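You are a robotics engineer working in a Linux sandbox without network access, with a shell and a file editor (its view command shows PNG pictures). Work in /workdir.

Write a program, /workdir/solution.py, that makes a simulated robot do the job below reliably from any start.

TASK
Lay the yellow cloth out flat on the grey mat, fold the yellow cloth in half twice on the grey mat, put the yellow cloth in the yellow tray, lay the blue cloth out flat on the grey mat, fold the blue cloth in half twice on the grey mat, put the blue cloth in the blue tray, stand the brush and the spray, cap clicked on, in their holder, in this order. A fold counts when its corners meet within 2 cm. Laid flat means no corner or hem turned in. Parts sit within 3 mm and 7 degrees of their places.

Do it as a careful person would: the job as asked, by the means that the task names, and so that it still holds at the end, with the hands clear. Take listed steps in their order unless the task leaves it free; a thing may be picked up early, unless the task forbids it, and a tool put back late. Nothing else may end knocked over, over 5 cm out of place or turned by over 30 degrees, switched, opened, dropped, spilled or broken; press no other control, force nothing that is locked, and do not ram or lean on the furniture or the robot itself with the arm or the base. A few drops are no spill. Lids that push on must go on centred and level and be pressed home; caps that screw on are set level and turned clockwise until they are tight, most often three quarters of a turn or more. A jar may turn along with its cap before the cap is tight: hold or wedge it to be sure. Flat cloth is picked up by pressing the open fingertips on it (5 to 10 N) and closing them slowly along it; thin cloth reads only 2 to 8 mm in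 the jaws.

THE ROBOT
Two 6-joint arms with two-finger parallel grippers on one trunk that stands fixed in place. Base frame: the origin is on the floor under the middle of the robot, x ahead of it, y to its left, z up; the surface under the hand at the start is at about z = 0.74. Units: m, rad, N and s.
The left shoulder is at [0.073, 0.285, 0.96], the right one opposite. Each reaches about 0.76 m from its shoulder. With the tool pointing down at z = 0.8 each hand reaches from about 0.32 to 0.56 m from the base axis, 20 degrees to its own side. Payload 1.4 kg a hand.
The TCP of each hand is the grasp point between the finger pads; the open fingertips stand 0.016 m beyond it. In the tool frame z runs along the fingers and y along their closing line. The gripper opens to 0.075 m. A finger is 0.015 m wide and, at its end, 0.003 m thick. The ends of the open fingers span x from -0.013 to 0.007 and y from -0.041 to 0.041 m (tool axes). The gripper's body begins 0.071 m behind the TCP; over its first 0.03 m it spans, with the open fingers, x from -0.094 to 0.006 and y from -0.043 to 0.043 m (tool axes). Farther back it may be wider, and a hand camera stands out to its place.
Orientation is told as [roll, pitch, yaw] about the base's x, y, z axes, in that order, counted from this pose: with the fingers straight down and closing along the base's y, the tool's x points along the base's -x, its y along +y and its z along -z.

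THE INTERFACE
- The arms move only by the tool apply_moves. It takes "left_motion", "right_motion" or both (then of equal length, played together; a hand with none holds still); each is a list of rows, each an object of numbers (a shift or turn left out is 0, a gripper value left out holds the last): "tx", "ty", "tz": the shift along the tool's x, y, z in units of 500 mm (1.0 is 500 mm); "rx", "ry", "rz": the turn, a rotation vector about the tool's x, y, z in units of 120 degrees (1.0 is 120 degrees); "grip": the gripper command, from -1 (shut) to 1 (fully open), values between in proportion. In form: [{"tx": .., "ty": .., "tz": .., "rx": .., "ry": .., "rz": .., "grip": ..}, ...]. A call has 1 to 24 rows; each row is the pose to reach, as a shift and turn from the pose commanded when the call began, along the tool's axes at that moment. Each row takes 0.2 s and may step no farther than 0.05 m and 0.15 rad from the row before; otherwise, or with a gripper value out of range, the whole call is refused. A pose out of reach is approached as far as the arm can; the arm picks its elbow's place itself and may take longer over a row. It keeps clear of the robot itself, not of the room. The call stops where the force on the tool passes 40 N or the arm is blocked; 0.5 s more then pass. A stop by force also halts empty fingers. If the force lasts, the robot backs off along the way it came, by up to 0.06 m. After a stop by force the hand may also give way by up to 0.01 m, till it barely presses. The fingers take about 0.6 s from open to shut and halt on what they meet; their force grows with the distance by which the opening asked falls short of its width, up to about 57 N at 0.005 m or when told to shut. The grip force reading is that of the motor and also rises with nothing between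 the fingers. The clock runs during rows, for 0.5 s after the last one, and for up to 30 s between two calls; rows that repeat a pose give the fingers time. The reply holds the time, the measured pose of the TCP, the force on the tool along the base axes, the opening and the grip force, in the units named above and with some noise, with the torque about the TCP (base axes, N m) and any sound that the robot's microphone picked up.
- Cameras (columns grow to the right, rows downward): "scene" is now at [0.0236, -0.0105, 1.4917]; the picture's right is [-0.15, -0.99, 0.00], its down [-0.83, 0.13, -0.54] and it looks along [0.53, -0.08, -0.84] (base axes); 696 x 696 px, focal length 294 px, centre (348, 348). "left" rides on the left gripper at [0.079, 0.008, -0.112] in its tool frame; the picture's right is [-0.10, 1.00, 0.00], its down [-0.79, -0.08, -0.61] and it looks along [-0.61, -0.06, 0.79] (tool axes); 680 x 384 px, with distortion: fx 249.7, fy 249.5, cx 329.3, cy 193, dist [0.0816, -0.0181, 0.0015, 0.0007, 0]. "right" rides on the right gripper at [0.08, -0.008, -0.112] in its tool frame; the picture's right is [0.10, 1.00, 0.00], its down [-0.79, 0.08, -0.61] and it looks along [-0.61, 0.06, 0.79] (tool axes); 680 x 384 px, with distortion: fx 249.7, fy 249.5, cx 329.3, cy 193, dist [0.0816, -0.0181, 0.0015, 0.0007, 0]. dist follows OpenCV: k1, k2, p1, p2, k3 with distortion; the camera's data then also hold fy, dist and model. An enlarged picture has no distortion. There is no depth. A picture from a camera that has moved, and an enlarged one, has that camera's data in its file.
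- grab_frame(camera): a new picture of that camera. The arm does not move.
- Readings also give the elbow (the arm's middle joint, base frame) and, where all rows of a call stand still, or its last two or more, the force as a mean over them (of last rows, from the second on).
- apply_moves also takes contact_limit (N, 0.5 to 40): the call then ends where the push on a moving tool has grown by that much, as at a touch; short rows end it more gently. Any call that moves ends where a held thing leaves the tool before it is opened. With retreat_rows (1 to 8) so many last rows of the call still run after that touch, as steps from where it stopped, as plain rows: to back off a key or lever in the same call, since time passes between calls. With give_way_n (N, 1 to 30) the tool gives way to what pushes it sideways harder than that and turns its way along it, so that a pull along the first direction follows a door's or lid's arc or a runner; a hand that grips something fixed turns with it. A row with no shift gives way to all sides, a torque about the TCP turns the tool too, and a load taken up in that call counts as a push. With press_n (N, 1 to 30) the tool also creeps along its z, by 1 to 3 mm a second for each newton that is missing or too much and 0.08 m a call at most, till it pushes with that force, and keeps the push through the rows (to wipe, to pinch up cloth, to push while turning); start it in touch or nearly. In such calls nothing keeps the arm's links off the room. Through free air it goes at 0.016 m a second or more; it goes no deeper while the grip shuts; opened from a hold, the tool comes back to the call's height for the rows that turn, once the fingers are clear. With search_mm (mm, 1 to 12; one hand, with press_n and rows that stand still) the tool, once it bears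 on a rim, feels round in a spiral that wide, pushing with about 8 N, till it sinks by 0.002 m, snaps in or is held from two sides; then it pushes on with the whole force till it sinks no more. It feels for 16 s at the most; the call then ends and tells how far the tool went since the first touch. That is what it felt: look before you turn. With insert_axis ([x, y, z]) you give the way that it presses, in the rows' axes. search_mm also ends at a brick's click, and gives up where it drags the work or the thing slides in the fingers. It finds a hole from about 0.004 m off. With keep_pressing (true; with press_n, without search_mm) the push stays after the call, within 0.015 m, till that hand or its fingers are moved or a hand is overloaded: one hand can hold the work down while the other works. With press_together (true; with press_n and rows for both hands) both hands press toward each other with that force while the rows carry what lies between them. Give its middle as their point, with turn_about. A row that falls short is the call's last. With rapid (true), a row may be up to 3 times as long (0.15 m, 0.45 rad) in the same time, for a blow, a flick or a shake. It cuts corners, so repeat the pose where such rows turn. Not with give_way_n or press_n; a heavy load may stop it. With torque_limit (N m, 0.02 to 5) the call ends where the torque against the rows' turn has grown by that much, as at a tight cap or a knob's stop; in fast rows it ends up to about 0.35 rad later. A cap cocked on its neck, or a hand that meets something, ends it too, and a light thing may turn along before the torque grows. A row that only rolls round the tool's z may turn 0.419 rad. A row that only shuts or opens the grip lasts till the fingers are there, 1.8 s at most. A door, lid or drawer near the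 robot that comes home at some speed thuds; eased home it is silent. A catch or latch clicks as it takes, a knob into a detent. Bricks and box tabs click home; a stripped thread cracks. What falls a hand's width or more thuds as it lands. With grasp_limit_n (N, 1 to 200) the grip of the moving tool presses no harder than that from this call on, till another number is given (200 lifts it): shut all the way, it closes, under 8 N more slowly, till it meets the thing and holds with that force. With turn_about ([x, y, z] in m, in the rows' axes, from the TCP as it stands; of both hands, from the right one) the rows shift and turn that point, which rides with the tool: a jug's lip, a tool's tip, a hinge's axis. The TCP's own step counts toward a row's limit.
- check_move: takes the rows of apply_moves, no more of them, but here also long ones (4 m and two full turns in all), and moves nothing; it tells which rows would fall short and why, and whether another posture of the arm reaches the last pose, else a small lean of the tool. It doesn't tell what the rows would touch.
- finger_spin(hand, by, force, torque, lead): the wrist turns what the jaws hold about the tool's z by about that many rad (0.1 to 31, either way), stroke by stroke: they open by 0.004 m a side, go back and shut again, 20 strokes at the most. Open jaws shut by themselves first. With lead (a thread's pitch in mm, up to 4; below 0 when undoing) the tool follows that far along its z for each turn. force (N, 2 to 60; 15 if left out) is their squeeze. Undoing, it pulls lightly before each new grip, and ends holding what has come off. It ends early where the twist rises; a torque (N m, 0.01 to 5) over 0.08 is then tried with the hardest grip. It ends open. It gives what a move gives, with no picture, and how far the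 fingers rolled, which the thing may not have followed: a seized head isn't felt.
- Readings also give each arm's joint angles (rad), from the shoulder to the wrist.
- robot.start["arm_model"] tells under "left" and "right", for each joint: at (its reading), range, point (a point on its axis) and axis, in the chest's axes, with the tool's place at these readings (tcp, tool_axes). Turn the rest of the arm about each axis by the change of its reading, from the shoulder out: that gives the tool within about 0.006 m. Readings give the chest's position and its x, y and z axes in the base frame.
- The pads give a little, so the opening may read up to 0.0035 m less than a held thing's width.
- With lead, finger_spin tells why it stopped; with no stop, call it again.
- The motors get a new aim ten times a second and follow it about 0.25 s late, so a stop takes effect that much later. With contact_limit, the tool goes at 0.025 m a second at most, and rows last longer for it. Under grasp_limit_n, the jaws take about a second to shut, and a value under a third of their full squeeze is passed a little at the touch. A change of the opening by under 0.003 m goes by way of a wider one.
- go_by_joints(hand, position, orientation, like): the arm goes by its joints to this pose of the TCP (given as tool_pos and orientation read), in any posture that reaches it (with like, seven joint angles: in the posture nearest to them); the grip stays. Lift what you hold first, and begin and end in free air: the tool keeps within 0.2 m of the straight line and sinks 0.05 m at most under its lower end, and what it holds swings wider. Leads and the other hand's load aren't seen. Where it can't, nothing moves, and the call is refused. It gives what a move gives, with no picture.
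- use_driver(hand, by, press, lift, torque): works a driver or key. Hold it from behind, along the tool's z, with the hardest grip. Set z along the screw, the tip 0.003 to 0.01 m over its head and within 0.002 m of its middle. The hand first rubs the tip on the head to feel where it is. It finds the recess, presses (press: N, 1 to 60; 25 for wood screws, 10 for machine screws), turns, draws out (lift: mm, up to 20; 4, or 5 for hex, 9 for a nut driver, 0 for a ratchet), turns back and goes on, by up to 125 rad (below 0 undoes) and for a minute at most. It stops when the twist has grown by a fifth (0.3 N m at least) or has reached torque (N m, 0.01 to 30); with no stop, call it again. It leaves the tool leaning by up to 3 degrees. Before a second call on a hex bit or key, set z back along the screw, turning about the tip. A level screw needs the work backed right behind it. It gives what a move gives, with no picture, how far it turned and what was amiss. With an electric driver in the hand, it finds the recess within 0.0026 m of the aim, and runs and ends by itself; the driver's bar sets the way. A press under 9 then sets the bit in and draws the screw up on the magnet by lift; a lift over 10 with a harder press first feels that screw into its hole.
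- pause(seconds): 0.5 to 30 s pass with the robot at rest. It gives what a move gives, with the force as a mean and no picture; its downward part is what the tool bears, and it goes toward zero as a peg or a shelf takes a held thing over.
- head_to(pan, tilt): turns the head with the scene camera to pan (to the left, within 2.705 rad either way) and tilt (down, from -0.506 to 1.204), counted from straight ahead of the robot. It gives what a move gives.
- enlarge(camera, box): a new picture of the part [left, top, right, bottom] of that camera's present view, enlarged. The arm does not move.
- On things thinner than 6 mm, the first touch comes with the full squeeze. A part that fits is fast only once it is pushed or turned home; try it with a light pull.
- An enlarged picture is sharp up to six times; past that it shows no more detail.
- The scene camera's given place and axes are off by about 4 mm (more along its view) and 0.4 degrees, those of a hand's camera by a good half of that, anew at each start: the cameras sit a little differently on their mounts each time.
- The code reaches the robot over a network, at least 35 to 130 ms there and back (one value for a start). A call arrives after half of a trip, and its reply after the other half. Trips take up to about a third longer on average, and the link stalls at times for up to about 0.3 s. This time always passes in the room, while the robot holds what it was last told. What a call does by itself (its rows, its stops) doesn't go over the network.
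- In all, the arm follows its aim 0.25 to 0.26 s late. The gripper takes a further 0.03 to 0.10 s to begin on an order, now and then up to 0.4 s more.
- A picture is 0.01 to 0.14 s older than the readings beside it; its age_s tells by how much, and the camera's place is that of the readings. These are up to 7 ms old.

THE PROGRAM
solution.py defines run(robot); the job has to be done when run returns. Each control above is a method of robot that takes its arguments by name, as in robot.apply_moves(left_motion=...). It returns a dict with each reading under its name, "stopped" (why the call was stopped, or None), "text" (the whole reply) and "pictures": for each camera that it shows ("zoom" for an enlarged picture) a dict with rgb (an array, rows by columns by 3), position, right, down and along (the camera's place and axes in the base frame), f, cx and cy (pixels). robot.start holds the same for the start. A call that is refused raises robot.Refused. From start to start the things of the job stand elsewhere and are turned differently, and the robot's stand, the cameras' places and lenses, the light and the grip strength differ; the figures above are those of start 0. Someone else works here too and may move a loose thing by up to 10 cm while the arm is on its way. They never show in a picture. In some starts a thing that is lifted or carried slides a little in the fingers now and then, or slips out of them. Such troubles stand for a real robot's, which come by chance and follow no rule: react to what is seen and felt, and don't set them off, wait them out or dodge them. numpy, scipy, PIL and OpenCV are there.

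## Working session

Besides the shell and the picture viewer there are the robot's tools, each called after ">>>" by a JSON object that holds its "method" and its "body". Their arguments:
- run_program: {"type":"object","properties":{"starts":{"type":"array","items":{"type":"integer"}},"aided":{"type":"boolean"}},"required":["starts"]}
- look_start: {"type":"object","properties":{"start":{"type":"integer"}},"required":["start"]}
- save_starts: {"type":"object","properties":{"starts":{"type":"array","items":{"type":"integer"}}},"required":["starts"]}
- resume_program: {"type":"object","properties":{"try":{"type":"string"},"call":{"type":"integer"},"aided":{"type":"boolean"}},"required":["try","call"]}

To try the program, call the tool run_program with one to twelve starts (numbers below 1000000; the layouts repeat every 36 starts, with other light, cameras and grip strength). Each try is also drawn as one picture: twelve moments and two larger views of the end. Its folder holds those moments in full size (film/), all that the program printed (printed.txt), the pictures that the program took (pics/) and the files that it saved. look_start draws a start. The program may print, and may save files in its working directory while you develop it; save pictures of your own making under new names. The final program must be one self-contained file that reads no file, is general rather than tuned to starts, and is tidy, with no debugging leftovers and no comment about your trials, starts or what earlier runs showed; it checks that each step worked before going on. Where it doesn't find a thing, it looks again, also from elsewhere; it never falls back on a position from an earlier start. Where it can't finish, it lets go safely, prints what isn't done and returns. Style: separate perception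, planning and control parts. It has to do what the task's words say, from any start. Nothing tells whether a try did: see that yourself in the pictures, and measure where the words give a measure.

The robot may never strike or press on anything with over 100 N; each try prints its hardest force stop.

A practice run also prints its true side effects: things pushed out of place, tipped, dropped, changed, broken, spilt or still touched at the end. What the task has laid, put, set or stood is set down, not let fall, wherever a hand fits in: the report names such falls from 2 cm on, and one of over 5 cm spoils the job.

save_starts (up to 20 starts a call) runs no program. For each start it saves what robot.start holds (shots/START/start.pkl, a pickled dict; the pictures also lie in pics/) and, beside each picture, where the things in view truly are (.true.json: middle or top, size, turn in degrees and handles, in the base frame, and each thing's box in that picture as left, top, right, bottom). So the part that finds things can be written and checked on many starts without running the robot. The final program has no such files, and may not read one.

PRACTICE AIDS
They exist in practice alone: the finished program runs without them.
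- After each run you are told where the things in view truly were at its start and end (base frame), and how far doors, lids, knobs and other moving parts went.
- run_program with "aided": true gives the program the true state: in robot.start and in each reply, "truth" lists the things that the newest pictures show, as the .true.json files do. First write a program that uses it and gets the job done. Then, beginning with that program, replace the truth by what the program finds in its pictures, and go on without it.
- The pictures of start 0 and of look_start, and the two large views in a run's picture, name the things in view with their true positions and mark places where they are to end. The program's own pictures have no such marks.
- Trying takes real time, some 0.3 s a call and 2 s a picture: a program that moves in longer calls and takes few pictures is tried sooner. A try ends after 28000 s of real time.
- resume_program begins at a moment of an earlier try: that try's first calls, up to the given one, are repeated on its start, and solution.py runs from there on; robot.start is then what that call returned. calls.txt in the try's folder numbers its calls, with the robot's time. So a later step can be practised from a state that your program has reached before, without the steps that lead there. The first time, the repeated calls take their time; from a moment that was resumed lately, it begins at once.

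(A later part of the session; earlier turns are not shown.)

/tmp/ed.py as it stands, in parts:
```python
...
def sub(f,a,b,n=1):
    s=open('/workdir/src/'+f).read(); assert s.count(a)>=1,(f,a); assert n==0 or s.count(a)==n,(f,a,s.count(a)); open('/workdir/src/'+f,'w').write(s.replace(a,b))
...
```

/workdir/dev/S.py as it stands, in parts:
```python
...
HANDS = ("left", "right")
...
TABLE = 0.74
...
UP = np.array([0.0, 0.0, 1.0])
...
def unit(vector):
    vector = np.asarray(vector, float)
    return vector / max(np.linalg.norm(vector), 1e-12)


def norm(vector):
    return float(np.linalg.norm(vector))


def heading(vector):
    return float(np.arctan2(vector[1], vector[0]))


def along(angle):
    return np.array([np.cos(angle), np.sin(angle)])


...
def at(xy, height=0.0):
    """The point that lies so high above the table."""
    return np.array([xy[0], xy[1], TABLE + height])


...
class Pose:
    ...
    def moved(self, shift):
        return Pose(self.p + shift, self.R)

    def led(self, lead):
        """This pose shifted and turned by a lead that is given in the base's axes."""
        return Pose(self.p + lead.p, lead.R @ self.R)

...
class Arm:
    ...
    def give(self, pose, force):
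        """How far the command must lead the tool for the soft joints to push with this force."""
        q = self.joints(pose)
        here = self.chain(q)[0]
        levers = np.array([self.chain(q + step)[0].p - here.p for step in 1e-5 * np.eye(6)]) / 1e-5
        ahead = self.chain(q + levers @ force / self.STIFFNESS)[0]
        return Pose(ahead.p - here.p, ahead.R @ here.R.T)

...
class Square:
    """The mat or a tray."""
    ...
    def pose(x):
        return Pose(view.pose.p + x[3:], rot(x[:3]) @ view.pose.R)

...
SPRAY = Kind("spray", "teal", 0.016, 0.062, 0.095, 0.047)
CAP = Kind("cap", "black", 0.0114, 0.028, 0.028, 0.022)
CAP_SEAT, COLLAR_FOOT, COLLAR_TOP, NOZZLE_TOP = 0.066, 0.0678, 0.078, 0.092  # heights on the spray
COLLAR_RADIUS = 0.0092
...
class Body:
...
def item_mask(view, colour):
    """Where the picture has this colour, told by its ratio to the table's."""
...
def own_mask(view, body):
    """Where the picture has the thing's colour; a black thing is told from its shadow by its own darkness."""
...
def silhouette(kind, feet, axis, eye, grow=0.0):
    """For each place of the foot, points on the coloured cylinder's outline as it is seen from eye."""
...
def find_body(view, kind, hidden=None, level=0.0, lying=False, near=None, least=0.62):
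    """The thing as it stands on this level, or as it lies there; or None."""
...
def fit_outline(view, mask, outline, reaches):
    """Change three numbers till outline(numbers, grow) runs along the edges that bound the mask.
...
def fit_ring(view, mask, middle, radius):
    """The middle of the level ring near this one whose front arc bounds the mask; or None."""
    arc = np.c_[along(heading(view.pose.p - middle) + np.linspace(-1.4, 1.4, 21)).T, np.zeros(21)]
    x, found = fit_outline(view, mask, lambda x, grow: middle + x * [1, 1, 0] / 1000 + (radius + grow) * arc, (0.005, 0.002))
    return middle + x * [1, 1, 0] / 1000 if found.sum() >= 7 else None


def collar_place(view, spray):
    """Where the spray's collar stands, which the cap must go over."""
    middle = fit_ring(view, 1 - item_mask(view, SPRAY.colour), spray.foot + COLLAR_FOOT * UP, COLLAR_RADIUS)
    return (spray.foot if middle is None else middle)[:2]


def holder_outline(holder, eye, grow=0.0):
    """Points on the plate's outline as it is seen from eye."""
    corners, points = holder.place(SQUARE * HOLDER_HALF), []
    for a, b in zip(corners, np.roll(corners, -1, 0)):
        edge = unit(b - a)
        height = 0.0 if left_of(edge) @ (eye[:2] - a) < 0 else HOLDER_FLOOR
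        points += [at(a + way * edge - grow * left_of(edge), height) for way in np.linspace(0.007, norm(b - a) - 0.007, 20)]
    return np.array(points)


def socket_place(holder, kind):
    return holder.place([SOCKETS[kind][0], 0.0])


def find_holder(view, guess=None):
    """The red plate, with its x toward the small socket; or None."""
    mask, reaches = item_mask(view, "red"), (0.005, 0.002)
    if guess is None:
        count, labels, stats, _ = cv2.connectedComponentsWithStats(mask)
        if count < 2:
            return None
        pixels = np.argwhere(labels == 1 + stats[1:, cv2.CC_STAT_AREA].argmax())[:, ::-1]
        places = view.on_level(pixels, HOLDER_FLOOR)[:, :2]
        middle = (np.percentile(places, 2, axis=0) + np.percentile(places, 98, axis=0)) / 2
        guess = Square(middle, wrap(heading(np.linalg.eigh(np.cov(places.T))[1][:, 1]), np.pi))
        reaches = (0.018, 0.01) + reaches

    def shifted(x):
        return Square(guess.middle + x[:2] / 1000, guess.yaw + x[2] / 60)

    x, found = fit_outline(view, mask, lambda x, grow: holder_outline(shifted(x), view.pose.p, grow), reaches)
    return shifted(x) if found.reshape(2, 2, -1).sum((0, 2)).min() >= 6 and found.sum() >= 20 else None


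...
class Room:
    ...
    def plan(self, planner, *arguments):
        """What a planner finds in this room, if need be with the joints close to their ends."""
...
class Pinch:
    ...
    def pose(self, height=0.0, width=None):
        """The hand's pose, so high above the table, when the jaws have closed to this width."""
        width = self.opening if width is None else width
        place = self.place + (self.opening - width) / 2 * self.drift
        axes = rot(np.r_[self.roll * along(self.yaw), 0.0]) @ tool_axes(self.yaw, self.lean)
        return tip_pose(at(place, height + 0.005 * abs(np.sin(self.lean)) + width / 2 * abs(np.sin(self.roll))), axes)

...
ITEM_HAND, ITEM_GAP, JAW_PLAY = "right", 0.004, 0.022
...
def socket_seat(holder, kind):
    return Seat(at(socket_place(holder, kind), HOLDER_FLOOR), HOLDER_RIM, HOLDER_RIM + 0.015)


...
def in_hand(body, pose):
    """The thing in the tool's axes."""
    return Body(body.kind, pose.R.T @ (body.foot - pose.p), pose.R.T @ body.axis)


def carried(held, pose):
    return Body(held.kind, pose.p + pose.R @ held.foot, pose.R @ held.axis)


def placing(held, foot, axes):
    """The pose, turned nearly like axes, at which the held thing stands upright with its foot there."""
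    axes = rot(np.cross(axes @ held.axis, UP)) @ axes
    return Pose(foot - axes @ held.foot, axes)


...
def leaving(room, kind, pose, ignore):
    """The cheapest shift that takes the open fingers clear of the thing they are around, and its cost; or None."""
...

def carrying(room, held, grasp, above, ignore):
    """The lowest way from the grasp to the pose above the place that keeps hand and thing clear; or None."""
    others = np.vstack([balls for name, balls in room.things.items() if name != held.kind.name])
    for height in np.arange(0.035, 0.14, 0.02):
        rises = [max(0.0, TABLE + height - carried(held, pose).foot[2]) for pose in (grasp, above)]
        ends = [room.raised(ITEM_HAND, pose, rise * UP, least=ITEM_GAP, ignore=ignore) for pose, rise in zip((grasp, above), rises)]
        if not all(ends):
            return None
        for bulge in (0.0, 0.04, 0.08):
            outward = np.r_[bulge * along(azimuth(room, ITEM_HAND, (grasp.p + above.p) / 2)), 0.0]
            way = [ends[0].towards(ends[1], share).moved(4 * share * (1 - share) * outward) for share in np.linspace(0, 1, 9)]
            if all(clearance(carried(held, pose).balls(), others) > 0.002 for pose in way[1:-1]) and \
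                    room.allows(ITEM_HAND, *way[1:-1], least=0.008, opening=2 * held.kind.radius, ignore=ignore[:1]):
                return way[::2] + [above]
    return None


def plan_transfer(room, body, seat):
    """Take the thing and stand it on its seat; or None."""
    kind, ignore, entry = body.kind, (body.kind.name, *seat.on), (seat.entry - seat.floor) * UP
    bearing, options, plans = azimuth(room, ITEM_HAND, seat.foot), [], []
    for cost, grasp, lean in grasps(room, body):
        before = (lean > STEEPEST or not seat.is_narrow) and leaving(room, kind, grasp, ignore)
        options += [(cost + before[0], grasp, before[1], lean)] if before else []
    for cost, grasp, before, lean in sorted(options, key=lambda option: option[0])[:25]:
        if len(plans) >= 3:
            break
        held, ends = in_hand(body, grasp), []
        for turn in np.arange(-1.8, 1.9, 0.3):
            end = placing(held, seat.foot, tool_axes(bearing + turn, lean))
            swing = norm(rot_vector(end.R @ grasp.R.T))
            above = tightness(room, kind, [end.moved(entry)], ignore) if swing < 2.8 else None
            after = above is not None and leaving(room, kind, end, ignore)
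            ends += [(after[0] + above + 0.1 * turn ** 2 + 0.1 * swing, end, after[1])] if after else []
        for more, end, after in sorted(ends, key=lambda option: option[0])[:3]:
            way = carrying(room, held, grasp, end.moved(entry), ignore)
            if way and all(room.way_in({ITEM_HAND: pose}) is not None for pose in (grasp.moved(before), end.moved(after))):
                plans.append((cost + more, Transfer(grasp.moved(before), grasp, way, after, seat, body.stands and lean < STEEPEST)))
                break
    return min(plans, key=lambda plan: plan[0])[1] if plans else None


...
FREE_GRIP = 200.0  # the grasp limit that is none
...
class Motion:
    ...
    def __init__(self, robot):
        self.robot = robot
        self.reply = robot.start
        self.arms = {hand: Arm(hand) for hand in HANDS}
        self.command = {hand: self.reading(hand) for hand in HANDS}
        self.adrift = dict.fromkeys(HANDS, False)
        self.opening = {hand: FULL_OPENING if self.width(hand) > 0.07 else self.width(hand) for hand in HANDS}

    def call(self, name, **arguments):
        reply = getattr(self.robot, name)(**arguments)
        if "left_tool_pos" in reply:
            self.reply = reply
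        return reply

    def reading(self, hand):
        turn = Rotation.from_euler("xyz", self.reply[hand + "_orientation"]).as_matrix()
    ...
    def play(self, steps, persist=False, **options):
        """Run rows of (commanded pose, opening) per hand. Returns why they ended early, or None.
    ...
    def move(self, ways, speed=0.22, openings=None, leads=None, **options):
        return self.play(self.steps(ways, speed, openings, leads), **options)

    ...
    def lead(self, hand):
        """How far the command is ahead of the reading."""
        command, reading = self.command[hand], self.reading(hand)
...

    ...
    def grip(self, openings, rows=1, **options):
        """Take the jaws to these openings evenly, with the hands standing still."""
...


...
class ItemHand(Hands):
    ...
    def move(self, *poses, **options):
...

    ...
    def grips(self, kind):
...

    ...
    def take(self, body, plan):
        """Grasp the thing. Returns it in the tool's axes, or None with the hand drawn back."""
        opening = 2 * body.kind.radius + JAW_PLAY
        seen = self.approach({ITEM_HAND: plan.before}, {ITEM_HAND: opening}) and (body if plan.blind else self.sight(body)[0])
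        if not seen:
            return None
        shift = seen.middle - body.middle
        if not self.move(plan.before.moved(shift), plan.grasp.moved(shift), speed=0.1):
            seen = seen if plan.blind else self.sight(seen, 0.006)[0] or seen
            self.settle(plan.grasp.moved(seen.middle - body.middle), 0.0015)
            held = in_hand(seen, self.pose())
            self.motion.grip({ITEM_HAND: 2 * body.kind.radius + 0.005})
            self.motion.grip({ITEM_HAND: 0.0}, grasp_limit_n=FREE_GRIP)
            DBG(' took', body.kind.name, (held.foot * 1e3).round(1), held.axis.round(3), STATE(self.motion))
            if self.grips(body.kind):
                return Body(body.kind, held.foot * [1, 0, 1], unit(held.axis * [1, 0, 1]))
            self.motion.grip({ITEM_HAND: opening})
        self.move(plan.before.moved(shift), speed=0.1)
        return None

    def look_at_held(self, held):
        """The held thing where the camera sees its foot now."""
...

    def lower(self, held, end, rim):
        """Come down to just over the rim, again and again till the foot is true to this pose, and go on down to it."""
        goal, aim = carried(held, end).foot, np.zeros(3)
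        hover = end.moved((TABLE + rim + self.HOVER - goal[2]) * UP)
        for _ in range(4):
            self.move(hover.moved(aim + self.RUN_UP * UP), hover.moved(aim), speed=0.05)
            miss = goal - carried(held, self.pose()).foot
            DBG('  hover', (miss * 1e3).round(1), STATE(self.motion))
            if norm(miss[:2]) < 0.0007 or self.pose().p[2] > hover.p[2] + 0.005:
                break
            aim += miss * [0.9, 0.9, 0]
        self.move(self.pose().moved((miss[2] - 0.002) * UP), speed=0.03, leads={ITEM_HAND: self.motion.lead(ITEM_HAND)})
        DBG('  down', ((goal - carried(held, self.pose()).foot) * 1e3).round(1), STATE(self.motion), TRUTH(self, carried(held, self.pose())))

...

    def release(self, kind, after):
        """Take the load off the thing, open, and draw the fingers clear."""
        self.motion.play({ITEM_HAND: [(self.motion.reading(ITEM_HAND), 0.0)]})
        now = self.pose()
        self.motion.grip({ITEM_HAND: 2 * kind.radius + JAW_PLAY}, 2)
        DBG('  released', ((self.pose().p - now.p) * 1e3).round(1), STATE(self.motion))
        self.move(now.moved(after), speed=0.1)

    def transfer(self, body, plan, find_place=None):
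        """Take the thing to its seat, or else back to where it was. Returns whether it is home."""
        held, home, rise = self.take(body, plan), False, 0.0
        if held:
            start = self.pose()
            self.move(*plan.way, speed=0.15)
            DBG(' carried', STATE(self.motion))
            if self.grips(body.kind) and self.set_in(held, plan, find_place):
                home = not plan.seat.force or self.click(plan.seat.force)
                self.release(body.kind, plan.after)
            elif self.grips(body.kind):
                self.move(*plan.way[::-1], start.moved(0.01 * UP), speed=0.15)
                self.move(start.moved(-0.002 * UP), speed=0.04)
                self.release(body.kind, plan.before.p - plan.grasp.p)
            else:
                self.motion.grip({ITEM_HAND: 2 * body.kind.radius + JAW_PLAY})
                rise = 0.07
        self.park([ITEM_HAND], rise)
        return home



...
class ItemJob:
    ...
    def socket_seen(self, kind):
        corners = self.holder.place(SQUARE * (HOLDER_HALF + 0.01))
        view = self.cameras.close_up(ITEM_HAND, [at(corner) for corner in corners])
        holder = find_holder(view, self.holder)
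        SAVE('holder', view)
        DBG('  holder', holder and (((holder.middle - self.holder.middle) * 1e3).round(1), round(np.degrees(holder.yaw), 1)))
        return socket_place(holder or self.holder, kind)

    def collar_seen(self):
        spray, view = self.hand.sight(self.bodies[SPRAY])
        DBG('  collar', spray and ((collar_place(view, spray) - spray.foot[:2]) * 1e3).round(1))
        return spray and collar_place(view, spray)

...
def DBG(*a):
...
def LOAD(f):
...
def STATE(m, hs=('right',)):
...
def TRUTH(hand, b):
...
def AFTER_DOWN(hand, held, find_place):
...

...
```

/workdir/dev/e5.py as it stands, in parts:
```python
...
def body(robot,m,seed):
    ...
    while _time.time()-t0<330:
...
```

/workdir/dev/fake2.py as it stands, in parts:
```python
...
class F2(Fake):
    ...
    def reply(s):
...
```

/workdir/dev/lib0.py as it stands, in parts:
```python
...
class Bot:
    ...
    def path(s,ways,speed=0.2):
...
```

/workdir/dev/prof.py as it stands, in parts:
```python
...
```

View /tmp/b.png

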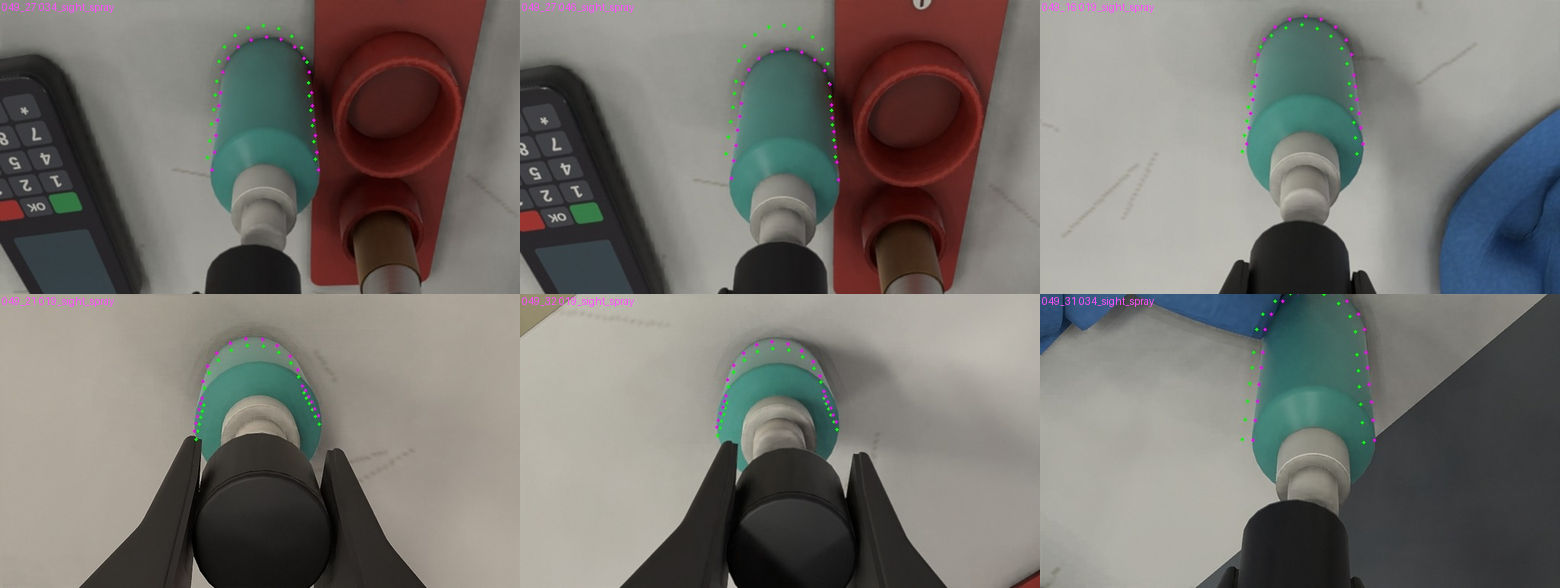

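View /tmp/a.png

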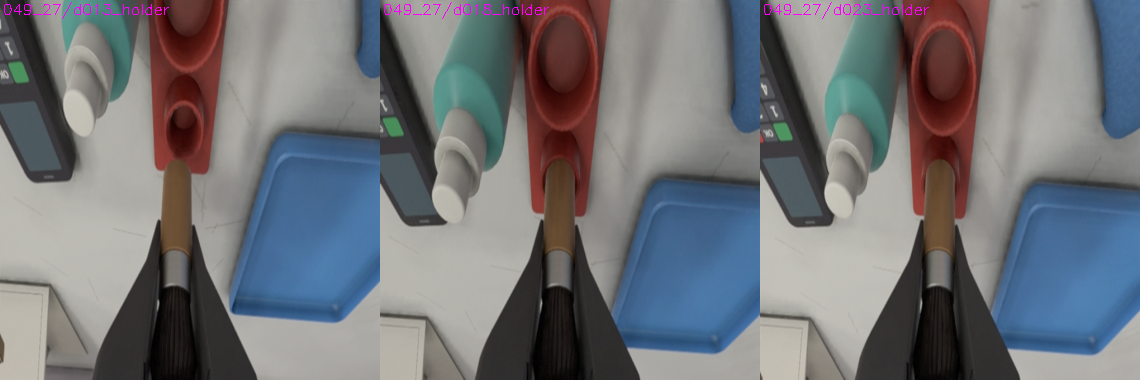

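```bash
cd /workdir && cat > dev/t_depth.py <<'EOF'
import sys, glob, re; sys.path.insert(0,'dev')
from S import *
import S
def fit3(view, body):
    mask = item_mask(view, body.kind.colour) & own_mask(view, body)
    def sh(x): return Body(body.kind, body.foot + x / 1000, body.axis)
    def outline(x, grow): return silhouette(body.kind, sh(x).foot, body.axis, view.pose.p, grow)
    x, found = fit_outline(view, mask, outline, (0.003, 0.002, 0.0015))
    return x, found
def ring3(view, mask, middle, radius, span=1.55):
    arc = np.c_[along(heading(view.pose.p - middle) + np.linspace(-span, span, 31)).T, np.zeros(31)]
    ray = (view.pose.p - middle) / (view.pose.p - middle)[2]
    x, found = fit_outline(view, mask, lambda x, grow: middle + (x * [1, 1, 0] + 2 * x[2] * ray) / 1000 + (radius + grow) * arc, (0.003, 0.0015, 0.001))
    return 2 * x[2], found.sum()
def shoulder(view, b):
    mask = item_mask(view, 'teal'); middle = b.foot + 0.060 * UP
    ang = heading(view.pose.p - middle) + np.r_[np.linspace(1.45, 1.9, 8), -np.linspace(1.45, 1.9, 8)]
    arc = np.c_[along(ang).T, np.zeros(16)]
    ray = (view.pose.p - middle) / (view.pose.p - middle)[2]; side = np.cross(UP, unit(ray * [1,1,0]))
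    x, found = fit_outline(view, mask, lambda x, grow: middle + (x[0] * side + 2 * x[2] * ray) / 1000 + (0.016 + grow) * arc, (0.003, 0.0015, 0.001))
    return 2 * x[2], found[:8].sum(), found[8:].sum()
for f in sorted(glob.glob('runs/049_start*/d*_sight_spray.pk')):
    v = LOAD(f); b = find_body(v, SPRAY, least=0.55)
    if b is None: print(f, None); continue
    x, found = fit3(v, b)
    c = collar_place(v, b)
    z, n = ring3(v, 1 - item_mask(v, 'teal'), at(c, COLLAR_FOOT), COLLAR_RADIUS)
    print(f[9:-15], 'd', norm((v.pose.p - b.foot)[:2]).round(3), 'body', x[2].round(1), (found[:9].sum(), found[9:15].sum(), found[15:].sum()), '| collar', round(z, 1), n, '| shoulder', np.round(shoulder(v, b), 1))
EOF
python3 dev/t_depth.py | sed 's/np.int64//g'
```

```text
Traceback (most recent call last):
  File "/workdir/dev/t_depth.py", line 28, in <module>
    print(f[9:-15], 'd', norm((v.pose.p - b.foot)[:2]).round(3), 'body', x[2].round(1), (found[:9].sum(), found[9:15].sum(), found[15:].sum()), '| collar', round(z, 1), n, '| shoulder', np.round(shoulder(v, b), 1))
                         ^^^^^^^^^^^^^^^^^^^^^^^^^^^^^^^^^^^
AttributeError: 'float' object has no attribute 'round'
```

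```bash
cd /workdir && sed -i 's/norm((v.pose.p - b.foot)\[:2\]).round(3)/round(norm((v.pose.p - b.foot)[:2]),3)/' dev/t_depth.py; python3 dev/t_depth.py | sed 's/np.int64//g'
```

```text
start11/d020 d 0.125 body 4.8 ((8), (1), (6)) | collar 62.1 16 | shoulder [-0.4  6.   0. ]
start11/d029 d 0.087 body 0.8 ((5), (1), (1)) | collar 0.0 0 | shoulder [0. 0. 0.]
start11/d034 d 0.117 body 1.1 ((6), (1), (0)) | collar 0.0 0 | shoulder [0. 0. 0.]
runs/049_start11/d036_sight_spray.pk None
start13/d003 d 0.111 body -3.6 ((8), (6), (6)) | collar -2.5 31 | shoulder [-4.  8.  8.]
start13/d005 d 0.1 body -0.5 ((9), (6), (6)) | collar 3.3 26 | shoulder [-1.8  5.   8. ]
start16/d020 d 0.086 body -1.7 ((9), (6), (6)) | collar -3.1 31 | shoulder [-2.9  8.   8. ]
start16/d026 d 0.095 body -2.1 ((9), (6), (6)) | collar 30.8 31 | shoulder [-3.1  8.   8. ]
start16/d028 d 0.092 body -0.6 ((9), (6), (6)) | collar 14.2 30 | shoulder [-1.9  8.   8. ]
start18/d024 d 0.098 body -1.8 ((9), (6), (6)) | collar -3.0 31 | shoulder [-1.6  8.   8. ]
start18/d026 d 0.094 body -1.0 ((9), (6), (6)) | collar 0.2 30 | shoulder [-1.2  8.   8. ]
start18/d030 d 0.117 body -1.7 ((9), (6), (6)) | collar -1.7 31 | shoulder [-1.7  8.   8. ]
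start18/d032 d 0.106 body 0.2 ((9), (6), (6)) | collar -0.0 28 | shoulder [-0.8  7.   8. ]
start2/d008 d 0.119 body 4.2 ((9), (6), (6)) | collar -1.2 31 | shoulder [-0.4  8.   8. ]
start2/d010 d 0.104 body 3.8 ((9), (6), (6)) | collar 1.5 27 | shoulder [1. 8. 8.]
start2/d030 d 0.111 body -1.4 ((9), (6), (6)) | collar -0.8 31 | shoulder [-0.1  8.   8. ]
start2/d036 d 0.109 body 0.6 ((9), (6), (6)) | collar 1.0 31 | shoulder [1.7 8.  8. ]
start2/d042 d 0.134 body -3.1 ((9), (6), (6)) | collar 25.2 30 | shoulder [-0.6  8.   8. ]
start2/d044 d 0.114 body -0.4 ((9), (6), (6)) | collar 8.0 24 | shoulder [-0.1  4.   8. ]
start21/d020 d 0.04 body 23.7 ((6), (4), (5)) | collar -1.6 31 | shoulder [-1.7  7.   8. ]
start21/d026 d 0.095 body -0.2 ((9), (6), (6)) | collar 32.0 31 | shoulder [-1.6  8.   8. ]
start21/d028 d 0.087 body 0.3 ((5), (6), (6)) | collar 13.9 22 | shoulder [-1.1  2.   8. ]
start27/d035 d 0.103 body 2.1 ((7), (1), (6)) | collar 0.5 31 | shoulder [2.2 8.  8. ]
start27/d041 d 0.099 body 2.1 ((7), (1), (6)) | collar 1.1 31 | shoulder [2.6 8.  8. ]
start27/d047 d 0.098 body 2.6 ((7), (2), (6)) | collar 1.2 31 | shoulder [3.3 8.  8. ]
start27/d053 d 0.098 body 1.9 ((7), (1), (6)) | collar 1.1 31 | shoulder [2.9 8.  8. ]
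start27/d059 d 0.098 body -2.7 ((7), (3), (6)) | collar 0.6 31 | shoulder [2.9 8.  8. ]
start27/d065 d 0.099 body 2.2 ((7), (2), (6)) | collar 0.8 31 | shoulder [2.7 8.  8. ]
start27/d071 d 0.099 body -2.6 ((7), (2), (6)) | collar 0.9 31 | shoulder [2.6 8.  8. ]
start27/d077 d 0.1 body 2.4 ((7), (2), (6)) | collar 1.0 31 | shoulder [2.8 8.  8. ]
start27/d083 d 0.101 body 0.8 ((7), (3), (6)) | collar 1.1 31 | shoulder [2.3 8.  8. ]
start27/d089 d 0.101 body -3.0 ((7), (3), (6)) | collar 1.2 31 | shoulder [3. 8. 8.]
start27/d100 d 0.09 body 4.8 ((2), (5), (5)) | collar -9.1 31 | shoulder [-25.9   4.    4. ]
start27/d103 d 0.12 body 5.6 ((9), (6), (6)) | collar -0.9 31 | shoulder [2.1 8.  8. ]
start27/d105 d 0.101 body 5.5 ((8), (6), (6)) | collar -0.6 30 | shoulder [2. 8. 8.]
start27/d109 d 0.116 body 0.0 ((8), (5), (6)) | collar 1.8 31 | shoulder [1.5 8.  8. ]
start27/d111 d 0.102 body 0.3 ((9), (5), (6)) | collar 5.3 24 | shoulder [0.9 8.  8. ]
start28/d020 d 0.088 body 0.8 ((8), (6), (6)) | collar -2.3 31 | shoulder [-1.6  8.   8. ]
start28/d031 d 0.103 body 35.8 ((9), (6), (6)) | collar -0.0 0 | shoulder [-0.5  6.   0. ]
start28/d042 d 0.115 body 37.8 ((9), (6), (6)) | collar 0.0 0 | shoulder [-0.4  6.   0. ]
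start28/d048 d 0.099 body -0.5 ((9), (6), (6)) | collar 31.6 31 | shoulder [-2.5  8.   8. ]
start28/d050 d 0.091 body 1.1 ((9), (6), (6)) | collar 14.4 25 | shoulder [-0.6  8.   5. ]
start31/d013 d 0.111 body -5.3 ((6), (6), (6)) | collar -4.2 31 | shoulder [-5.8  8.   8. ]
start31/d015 d 0.103 body -3.0 ((8), (6), (6)) | collar -1.9 28 | shoulder [-4.1  6.   8. ]
start31/d035 d 0.1 body 2.8 ((4), (6), (6)) | collar -3.3 31 | shoulder [-4.6  8.   8. ]
start31/d041 d 0.099 body -0.7 ((6), (6), (5)) | collar 30.1 31 | shoulder [-4.1  8.   8. ]
start31/d043 d 0.092 body -0.4 ((8), (6), (6)) | collar 13.9 31 | shoulder [-1.8  8.   8. ]
start32/d020 d 0.042 body 30.1 ((4), (4), (4)) | collar 0.2 31 | shoulder [-1.7  6.   8. ]
start32/d026 d 0.101 body -2.0 ((9), (6), (6)) | collar 31.8 31 | shoulder [-1.3  8.   8. ]
start32/d028 d 0.092 body -1.7 ((9), (6), (6)) | collar 15.7 24 | shoulder [-0.6  3.   8. ]
start35/d047 d 0.043 body 17.1 ((6), (5), (5)) | collar -0.8 29 | shoulder [0.7 4.  7. ]
start35/d053 d 0.099 body -2.1 ((7), (6), (6)) | collar 32.4 31 | shoulder [-0.4  8.   8. ]
start35/d055 d 0.093 body 2.3 ((8), (6), (6)) | collar 15.9 26 | shoulder [1.1 8.  7. ]
start5/d046 d 0.097 body -0.9 ((9), (6), (6)) | collar -1.2 31 | shoulder [-1.4  8.   8. ]
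start5/d052 d 0.091 body -1.7 ((9), (6), (6)) | collar 29.7 31 | shoulder [-2.3  8.   8. ]
start5/d054 d 0.086 body 1.3 ((9), (6), (6)) | collar 14.2 27 | shoulder [-0.9  7.   8. ]
```

```bash
cd /workdir && python3 - <<'EOF'
import sys; sys.path.insert(0,'dev')
from ed import *
# perception
s=open('src/35_items.py').read()
a=s.index("def collar_place("); b=s.index("def holder_outline")
s=s[:a]+'''def seeming_rise(view, spray):
    """How much higher the spray seems to stand than it does, going by the width of its shoulder."""
    middle = spray.foot + SHOULDER * UP
    ray = (view.pose.p - middle) / (view.pose.p - middle)[2]
    arcs = np.c_[along(heading(ray) + np.outer([1, -1], np.linspace(1.45, 1.9, 8)).ravel()).T, np.zeros(16)]
    ways = np.array([np.cross(UP, unit(ray * [1, 1, 0])), np.zeros(3), 2 * ray]) / 1000
    x, found = fit_outline(view, item_mask(view, SPRAY.colour), lambda x, grow: middle + x @ ways + (SPRAY.radius + grow) * arcs,
                           (0.003, 0.0015, 0.001))
    return float(np.clip(x[2] / 500, -0.006, 0.006)) if found.reshape(2, -1).sum(1).min() >= 4 else 0.0


def cap_place(view, spray):
    """Where the cap's foot is to end, around the spray's collar."""
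    rise = seeming_rise(view, spray)
    ray = (view.pose.p - spray.foot - COLLAR_FOOT * UP) / (view.pose.p[2] - spray.foot[2] - COLLAR_FOOT)
    guess = spray.foot + COLLAR_FOOT * UP + rise * ray
    middle = fit_ring(view, 1 - item_mask(view, SPRAY.colour), guess, COLLAR_RADIUS)
    return (guess if middle is None else middle) + (CAP_SEAT - COLLAR_FOOT) * UP


'''+s[b:]
s=s.replace("CAP_SEAT, COLLAR_FOOT, COLLAR_TOP, NOZZLE_TOP = 0.066, 0.0678, 0.078, 0.092  # heights on the spray","SHOULDER, CAP_SEAT, COLLAR_FOOT, COLLAR_TOP, NOZZLE_TOP = 0.0585, 0.066, 0.0678, 0.078, 0.092  # heights on the spray")
s=s.replace("found.reshape(2, 2, -1).sum((0, 2)).min() >= 6 and found.sum() >= 20","found.reshape(2, 2, -1).sum((0, 2)).min() >= 4 and found.sum() >= 20")
open('src/35_items.py','w').write(s)

sub('85_itemjob.py', "        return socket_place(holder or self.holder, kind)", "        return socket_seat(holder or self.holder, kind).foot")
sub('85_itemjob.py', "        DBG('  collar', spray and ((collar_place(view, spray) - spray.foot[:2]) * 1e3).round(1))\n        return spray and collar_place(view, spray)",
 "        DBG('  collar', spray and ((cap_place(view, spray) - spray.foot - CAP_SEAT * UP) * 1e3).round(1))\n        return spray and cap_place(view, spray)")

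# control
sub('50_control.py', '''        self.adrift = dict.fromkeys(HANDS, False)
''', '''        self.adrift = dict.fromkeys(HANDS, False)
        self.snaps = 0  # how many have been heard
''')
sub('50_control.py', '''            self.reply = reply
        return reply
''', '''            self.reply = reply
        self.snaps += bool(re.search("heard:.*(snap|click)", reply["text"]))
        return reply
''')
s=open('src/75_itemhand.py').read()
a=s.index("    def lower(self"); b=s.index("    def release(self")
s=s[:a]+'''    def lower(self, held, end, depth):
        """Come down to just over a rim that is so high, again and again till the foot is true to this pose, and go on down to it."""
        goal, aim, hover = carried(held, end).foot, np.zeros(3), end.moved((depth + self.HOVER) * UP)
        for _ in range(4):
            self.move(hover.moved(aim + self.RUN_UP * UP), hover.moved(aim), speed=0.05)
            miss = goal - carried(held, self.pose()).foot
            DBG('  hover', (miss * 1e3).round(1), STATE(self.motion))
            if self.pose().p[2] > hover.p[2] + 0.007:
                return
            if norm(miss[:2]) < 0.0007:
                break
            aim += miss * [0.8, 0.8, 0]
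        self.move(self.pose().moved((miss[2] - 0.002) * UP), speed=0.03, leads={ITEM_HAND: self.motion.lead(ITEM_HAND)})
        DBG('  down', ((goal - carried(held, self.pose()).foot) * 1e3).round(1), STATE(self.motion), TRUTH(self, carried(held, self.pose())))

    def set_in(self, held, plan, find_place):
        """Whether the held thing is home on its seat; where it catches, it is lifted and aimed anew."""
        seat, above, snaps = plan.seat, plan.way[-1], self.motion.snaps
        if not seat.is_narrow:
            self.move(placing(held, seat.foot - 0.002 * UP, above.R), speed=0.04)
            return self.grips(held.kind)
        for nudge in self.NUDGES:
            if not self.grips(held.kind):
                return False
            held, place = self.look_at_held(held), find_place()
            if place is None:
                return False
            end = placing(held, place + nudge * unit(above.R[:, 0] * [1, 1, 0]), above.R)
            self.lower(held, end, seat.rim - seat.floor)
            AFTER_DOWN(self, held, find_place)  #DEV
            if self.pose().p[2] - end.p[2] < 0.55 * (seat.rim - seat.floor) and (not seat.force or self.click(seat.force, end, snaps)):
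                return self.grips(held.kind)
            self.move(self.pose().moved((seat.entry - seat.rim) * UP / 2), end.moved((seat.entry - seat.floor) * UP), speed=0.06)
        return False

    def click(self, force, end, snaps):
        """Press straight down, harder if need be. Returns whether one more snap is heard, or it stands firm at its end."""
        arm, start, pose = self.motion.arms[ITEM_HAND], self.motion.command[ITEM_HAND], self.pose()
        for push in (force, 1.5 * force):
            self.motion.play({ITEM_HAND: [(start.led(arm.give(pose, -share * push * UP)), 0.0) for share in (0.4, 0.7, 1.0, 1.0, 0.5, 0.1)]})
            DBG('  pushed', push, ((self.pose().p - pose.p) * 1e3).round(1), STATE(self.motion))
            if self.motion.snaps > snaps:
                return True
        return abs(self.pose().p[2] - end.p[2]) < 0.003

'''+s[b:]
s=s.replace('''            if self.grips(body.kind) and self.set_in(held, plan, find_place):
                home = not plan.seat.force or self.click(plan.seat.force)
                self.release(body.kind, plan.after)
''','''            home = self.grips(body.kind) and self.set_in(held, plan, find_place)
            if home:
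                self.release(body.kind, plan.after)
''')
s=s.replace('''            held = in_hand(seen, self.pose())
            self.motion.grip({ITEM_HAND: 2 * body.kind.radius + 0.005})
            self.motion.grip({ITEM_HAND: 0.0}, grasp_limit_n=FREE_GRIP)
            DBG(' took', body.kind.name, (held.foot * 1e3).round(1), held.axis.round(3), STATE(self.motion))
            if self.grips(body.kind):
''','''            held = in_hand(seen, self.pose())
            if norm(held.foot - in_hand(body, plan.grasp).foot) < 0.012:
                self.motion.grip({ITEM_HAND: 2 * body.kind.radius + 0.005})
                self.motion.grip({ITEM_HAND: 0.0}, grasp_limit_n=FREE_GRIP)
            DBG(' took', body.kind.name, (held.foot * 1e3).round(1), held.axis.round(3), STATE(self.motion))
            if self.grips(body.kind):
''')
open('src/75_itemhand.py','w').write(s)

# planning
sub('47_itemplan.py', '''def carrying(room, held, grasp, above, ignore):''', '''def carrying(room, held, grasp, above, ignores):''')
sub('47_itemplan.py', '''ignore=ignore) for pose, rise in zip((grasp, above), rises)]''', '''ignore=ignore)
                for pose, rise, ignore in zip((grasp, above), rises, ignores)]''')
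sub('47_itemplan.py', "opening=2 * held.kind.radius, ignore=ignore[:1]):", "opening=2 * held.kind.radius, ignore=[held.kind.name]):")
sub('47_itemplan.py', '''    kind, ignore, entry = body.kind, (body.kind.name, *seat.on), (seat.entry - seat.floor) * UP
''', '''    kind, at_seat, entry = body.kind, (body.kind.name, *seat.on), (seat.entry - seat.floor) * UP
    at_start = at_seat if body.foot[2] > TABLE + 0.03 else (kind.name,)  # the things that the hand may come close to
''')
sub('47_itemplan.py', "and leaving(room, kind, grasp, ignore)", "and leaving(room, kind, grasp, at_start)")
sub('47_itemplan.py', "[end.moved(entry)], ignore) if swing", "[end.moved(entry)], at_seat) if swing")
sub('47_itemplan.py', "after = above is not None and leaving(room, kind, end, ignore)", "after = above is not None and leaving(room, kind, end, at_seat)")
sub('47_itemplan.py', "end.moved(entry), ignore)\n            if way", "end.moved(entry), (at_start, at_seat))\n            if way")
EOF
python3 build.py dev/e24.py; cat dev/t_plan_items.py; cat > /tmp/t.py <<'EOF'
import sys, glob; sys.path.insert(0,'dev')
from S import *
for f in sorted(glob.glob('runs/049_start*/d*_sight_spray.pk')):
    v = LOAD(f); b = find_body(v, SPRAY, least=0.55)
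    if b is None or (v.pose.p - b.foot)[2] < 0.19: continue
    print(f[9:-15], round(seeming_rise(v, b)*1e3,1), ((cap_place(v, b) - b.foot - CAP_SEAT*UP)*1e3).round(1), end=' | ')
import pickle
for f in sorted(glob.glob('runs/049_start27/d*_holder.pk')):
    v = LOAD(f); h = find_holder(LOAD(sorted(glob.glob('runs/049_start27/d*_items.pk'))[0])); g = find_holder(v, h); print(f, g and ((g.middle - h.middle)*1e3).round(1))
EOF
python3 /tmp/t.py
```

```text
import sys; sys.path.insert(0,'/workdir/dev')
from prof import *
import time
def yl(p): return (round(np.degrees(heading(p.R[:2,1])-np.pi/2)), round(float(np.arcsin(p.R[2,0]*-1)),1))
for s in map(int,sys.argv[1:]):
    T=truth(s); mat=Square(np.array(T['grey mat']['top'][:2]),0); room=Room({h:Arm(h) for h in HANDS},mat); holder=Square(mat.middle+[0.017,-0.4405],0)
    room.things['holder']=holder_balls(holder); room.things['blue']=rim_balls(Square(mat.middle+[0.14,-0.272],0))
    room.things['clutter']=np.array([[*at(mat.middle+[0.035+dx,-0.575+dy],0.008),0.008] for dx in np.arange(-0.05,0.051,0.01) for dy in (-0.017,0,0.017)])
    B={k:Body(k,at(T[n]['centre']),UP) for n,k in (('dust brush',BRUSH),('screen spray',SPRAY),('spray cap',CAP)) if n in T}
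    if len(B)<3: print(s,'missing'); continue
    for k,b in B.items(): room.things[k.name]=b.balls()
    out=[]; t0=time.time(); misses=Counter()
    for k in (BRUSH,CAP,SPRAY):
      for _ in range(5):
        seat=cap_seat(B[SPRAY]) if k is CAP else socket_seat(holder,k)
        p=plan_transfer(room,B[k],seat); o=k
        if not p:
            free=[b for b in B.values() if b.foot[2]<TABLE+0.001]
            for b in sorted(free,key=lambda b:(misses[b.kind],norm(b.foot-B[k].foot))):
                p=plan_setting_aside(room,b,B.values()); o=b.kind
                if p: break
            misses[k]+=1
        if not p: out.append('FAIL '+k.name); break
        out.append((o.name+('' if p.seat.is_narrow else ' ASIDE'+' blind'*bool(p.blind)),yl(p.grasp)[1]))
        B[o]=Body(o,p.seat.foot,UP); room.things[o.name]=B[o].balls()
        if p.seat.is_narrow: break
      if k is CAP: del room.things['cap']; del B[CAP]
    print(s,*out,round(time.time()-t0,1),flush=True)
start11/d020 0.0 [ 3.   4.6 -0. ] | start11/d029 0.0 [ 0.  0. -0.] | start11/d034 0.0 [ 0.  0. -0.] | start13/d003 -1.4 [ 0.4 -0.2 -1.4] | start16/d020 -0.8 [ 0.5 -0.  -0.8] | start16/d026 -0.9 [-1.9 -0.4 -0.9] | start18/d024 0.5 [-0.2  0.2  0.5] | start18/d030 0.5 [-0.2  0.   0.5] | start2/d008 1.8 [-1.2 -0.4  1.8] | start2/d030 1.3 [-0.4 -0.5  1.3] | start2/d036 2.8 [-1.3 -0.9  2.8] | start2/d042 0.9 [-3.1 -0.9  0.9] | start21/d020 0.2 [-0.   0.4  0.2] | start21/d026 0.5 [-2.   1.7  0.5] | start27/d035 4.1 [-2.3 -0.1  4.1] | start27/d041 4.5 [-2.5  0.   4.5] | start27/d047 4.8 [-2.3 -0.1  4.8] | start27/d053 4.7 [-2.4 -0.1  4.7] | start27/d059 4.8 [-2.5  0.1  4.8] | start27/d065 4.6 [-2.4  0.1  4.6] | start27/d071 4.5 [-2.5  0.   4.5] | start27/d077 4.6 [-2.4  0.   4.6] | start27/d083 4.3 [-2.9  0.3  4.3] |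 start27/d089 4.8 [-2.7  0.1  4.8] | start27/d100 -6.0 [-2.1 -1.4 -6. ] | start27/d103 4.3 [-1.2 -3.2  4.3] | start27/d109 2.2 [0.5 0.9 2.2] | start28/d020 0.4 [0.1 0.  0.4] | start28/d031 0.0 [ 0.  0. -0.] | start28/d042 0.0 [ 0.  0. -0.] | start28/d048 -0.3 [-2.2 -0.3 -0.3] | start31/d013 -3.5 [ 1.5  0.7 -3.5] | start31/d035 -1.4 [-0.4 -0.5 -1.4] | start31/d041 -1.5 [-1.9 -1.2 -1.5] | start32/d020 0.3 [-0.3  0.7  0.3] | start32/d026 0.8 [-0.9  2.5  0.8] | start35/d047 2.2 [0.1 0.5 2.2] | start35/d053 1.6 [-3.2  0.4  1.6] | start5/d046 0.7 [-0.3  0.2  0.7] | start5/d052 -0.2 [-2.3  0.6 -0.2] | runs/049_start27/d013_holder.pk None
runs/049_start27/d018_holder.pk None
runs/049_start27/d023_holder.pk None
runs/049_start27/d114_holder.pk [ 3.2 -0.1]
```

```bash
cd /workdir && cat > /tmp/t.py <<'EOF'
import sys, glob; sys.path.insert(0,'dev')
from S import *
for f in sorted(glob.glob('runs/049_start*/d*_holder.pk')):
    v = LOAD(f); guess = find_holder(LOAD(sorted(glob.glob(f.rsplit('/',1)[0]+'/d*_items.pk'))[0]))
    def shifted(x): return Square(guess.middle + x[:2] / 1000, guess.yaw + x[2] / 60)
    x, found = fit_outline(v, item_mask(v,'red'), lambda x, grow: holder_outline(shifted(x), v.pose.p, grow), (0.005,0.002))
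    x2, found2 = fit_outline(v, item_mask(v,'red'), lambda x, grow: holder_outline(shifted(x), v.pose.p, grow), (0.01,0.005,0.002))
    print(f[9:], x.round(1), found.reshape(4,-1).sum(1), x2.round(1), found2.reshape(4,-1).sum(1))
EOF
python3 /tmp/t.py; (python3 dev/t_plan_items.py $(seq 0 17) > /tmp/p1.txt 2>&1 &) ; timeout 500 python3 dev/t_plan_items.py $(seq 18 35) > /tmp/p2.txt 2>&1; sleep 5; cat /tmp/p1.txt /tmp/p2.txt | sed 's/np.float64//g'
```

```text
start11/d008_holder.pk [-2.1 -2.1  0. ] [20 17 11 20] [-2.2 -2.1  0. ] [20 17 11 20]
start13/d013_holder.pk [2.6 1.2 0. ] [15  7 16  0] [2.6 1.2 0. ] [15  7 16  0]
start16/d008_holder.pk [1.2 2.3 0.4] [14  6 15  0] [1.2 2.3 0.4] [14  6 15  0]
start16/d031_holder.pk [-0.4  0.1  0.1] [13  0 13 20] [-0.4  0.1  0.1] [13  0 13 20]
start18/d008_holder.pk [-3.2 -2.6  0.2] [20 14 13 20] [-3.3 -2.6  0.2] [20 14 13 20]
start18/d035_holder.pk [-1.7 -1.6  0.5] [20  0  9 20] [-1.6 -1.6  0.5] [20  0  9 20]
start2/d047_holder.pk [ 0.5  1.5 -0. ] [13  0 17 20] [ 0.5  1.5 -0. ] [13  0 17 20]
start21/d008_holder.pk [ 1.1 -1.1  0.2] [14 15 12  0] [ 1.1 -1.1  0.2] [14 15 12  0]
start21/d031_holder.pk [ 1.1 -0.9  0.2] [13  0 13 20] [ 1.1 -0.9  0.2] [13  0 13 20]
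start27/d013_holder.pk [0.2 5.8 0.1] [9 0 0 0] [ 0.4  7.2 -0.5] [10  0  0  0]
start27/d018_holder.pk [-4.3  0.2  0.3] [12  0 15  0] [9.7 0.3 0.2] [15  6 17  0]
start27/d023_holder.pk [-5.   0.3  0.3] [13  0 15  0] [9.  0.4 0.3] [15  4 17  0]
start27/d114_holder.pk [ 3.2 -0.1  0.1] [12  0 13 20] [ 3.2 -0.2  0.1] [12  0 13 20]
start28/d008_holder.pk [0.3 0.2 0.4] [18  5 17  0] [0.3 0.2 0.4] [18  5 17  0]
start28/d053_holder.pk [ 0.5 -1.6  0.1] [13  0 13 20] [ 0.5 -1.6  0.1] [13  0 13 20]
start31/d023_holder.pk [ 5.7  2.2 -0.2] [11  0  7  0] [-5.1  2.5 -0.3] [11  3  2  0]
start31/d046_holder.pk [-2.5  1.1  0.3] [15  0 12 20] [-2.5  1.1  0.3] [15  0 12 20]
start32/d008_holder.pk [ 0.2 -0.9 -0.1] [17  7 15  0] [ 0.2 -0.9 -0.1] [17  7 15  0]
start32/d031_holder.pk [0.3 1.5 0.1] [13  0 14 20] [0.3 1.5 0.1] [13  0 14 20]
start35/d035_holder.pk [-1.3 -1.8  0. ] [20 20 10  0] [-2.4 -1.8 -0.1] [20  0 10 20]
start35/d058_holder.pk [0.5 0.9 0.4] [13  0 13 20] [0.5 0.9 0.4] [13  0 13 20]
start5/d033_holder.pk [2.1 1.1 0.4] [14  8 16  0] [2.1 1.1 0.4] [14  8 16  0]
start5/d057_holder.pk [1.6 0.6 0.3] [12  0 14 20] [1.6 0.6 0.3] [12  0 14 20]
0 ('brush', 0.2) ('cap', 0.1) ('spray', 0.2) 4.4
1 ('brush', 0.1) ('cap', 0.2) ('spray', -0.1) 4.9
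2 ('brush', 0.3) ('cap', 0.3) ('spray', 0.2) 4.9
3 ('brush', 0.2) ('cap', 0.2) ('spray', 0.2) 5.4
4 ('brush', 0.4) ('cap', 0.5) ('spray', 0.2) 4.6
5 ('brush', 0.1) ('cap ASIDE blind', -0.5) ('cap', 0.2) ('spray', 0.1) 9.1
6 ('brush', 0.2) ('cap', 0.2) ('spray', 0.1) 5.2
7 ('brush', 0.2) ('cap', 0.2) ('spray', 0.2) 5.8
8 ('brush', 0.2) ('cap', -0.0) ('spray', 0.2) 4.8
9 ('brush', 0.2) ('cap', 0.2) ('spray', 0.3) 5.9
10 ('brush', 0.2) ('cap', -0.1) ('spray', 0.2) 5.5
11 ('brush', -0.1) ('cap', 0.4) ('spray', 0.2) 6.0
12 ('brush', 0.2) ('cap', 0.2) ('spray', 0.2) 5.3
13 ('brush', 0.3) ('cap', 0.2) ('spray', 0.2) 5.0
14 ('brush', 0.2) ('cap', 0.3) ('spray', 0.2) 4.9
15 ('brush', 0.2) ('cap', 0.2) ('spray', 0.2) 5.0
16 ('brush', 0.5) ('cap', -0.0) ('spray', 0.2) 4.9
17 ('brush', 0.2) ('cap', 0.3) ('spray', 0.2) 6.4
18 ('brush', -0.1) ('spray ASIDE', 0.2) ('cap', -0.3) ('spray', 0.2) 20.7
19 ('brush', 0.1) ('cap', -0.0) ('spray', 0.2) 6.2
20 ('brush', 0.2) ('cap', 0.1) ('spray', -0.0) 5.8
21 ('brush', 0.2) ('cap', -0.3) ('spray', 0.1) 5.8
22 ('brush', -0.0) ('cap', 0.1) ('spray', 0.2) 5.5
23 ('brush', 0.4) ('cap', 0.2) ('spray', 0.2) 5.3
24 ('brush', 0.3) ('cap', 0.2) ('spray', 0.2) 5.0
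25 ('brush', 0.3) ('cap', 0.3) ('spray', 0.2) 5.5
26 ('brush', 0.2) ('cap', 0.4) ('spray', 0.2) 5.0
27 ('brush', 0.3) ('cap', 0.2) ('spray', 0.2) 4.9
28 ('brush', -0.0) ('cap', 0.2) ('spray', 0.2) 5.3
29 ('brush', 0.2) ('cap', 0.2) ('spray', 0.2) 4.7
30 ('brush', 0.3) ('cap', 0.3) ('spray', 0.2) 5.2
31 ('brush', 0.2) ('cap', 0.2) ('spray', 0.2) 5.5
32 ('brush', 0.2) ('cap', -0.3) ('spray', 0.2) 6.4
33 ('brush', 0.3) ('cap', 0.1) ('spray', 0.2) 4.1
34 ('brush', 0.3) ('cap', 0.1) ('spray', 0.1) 4.4
35 ('brush', -0.3) ('cap ASIDE blind', -0.4) ('cap', 0.2) ('spray', 0.2) 8.6
```

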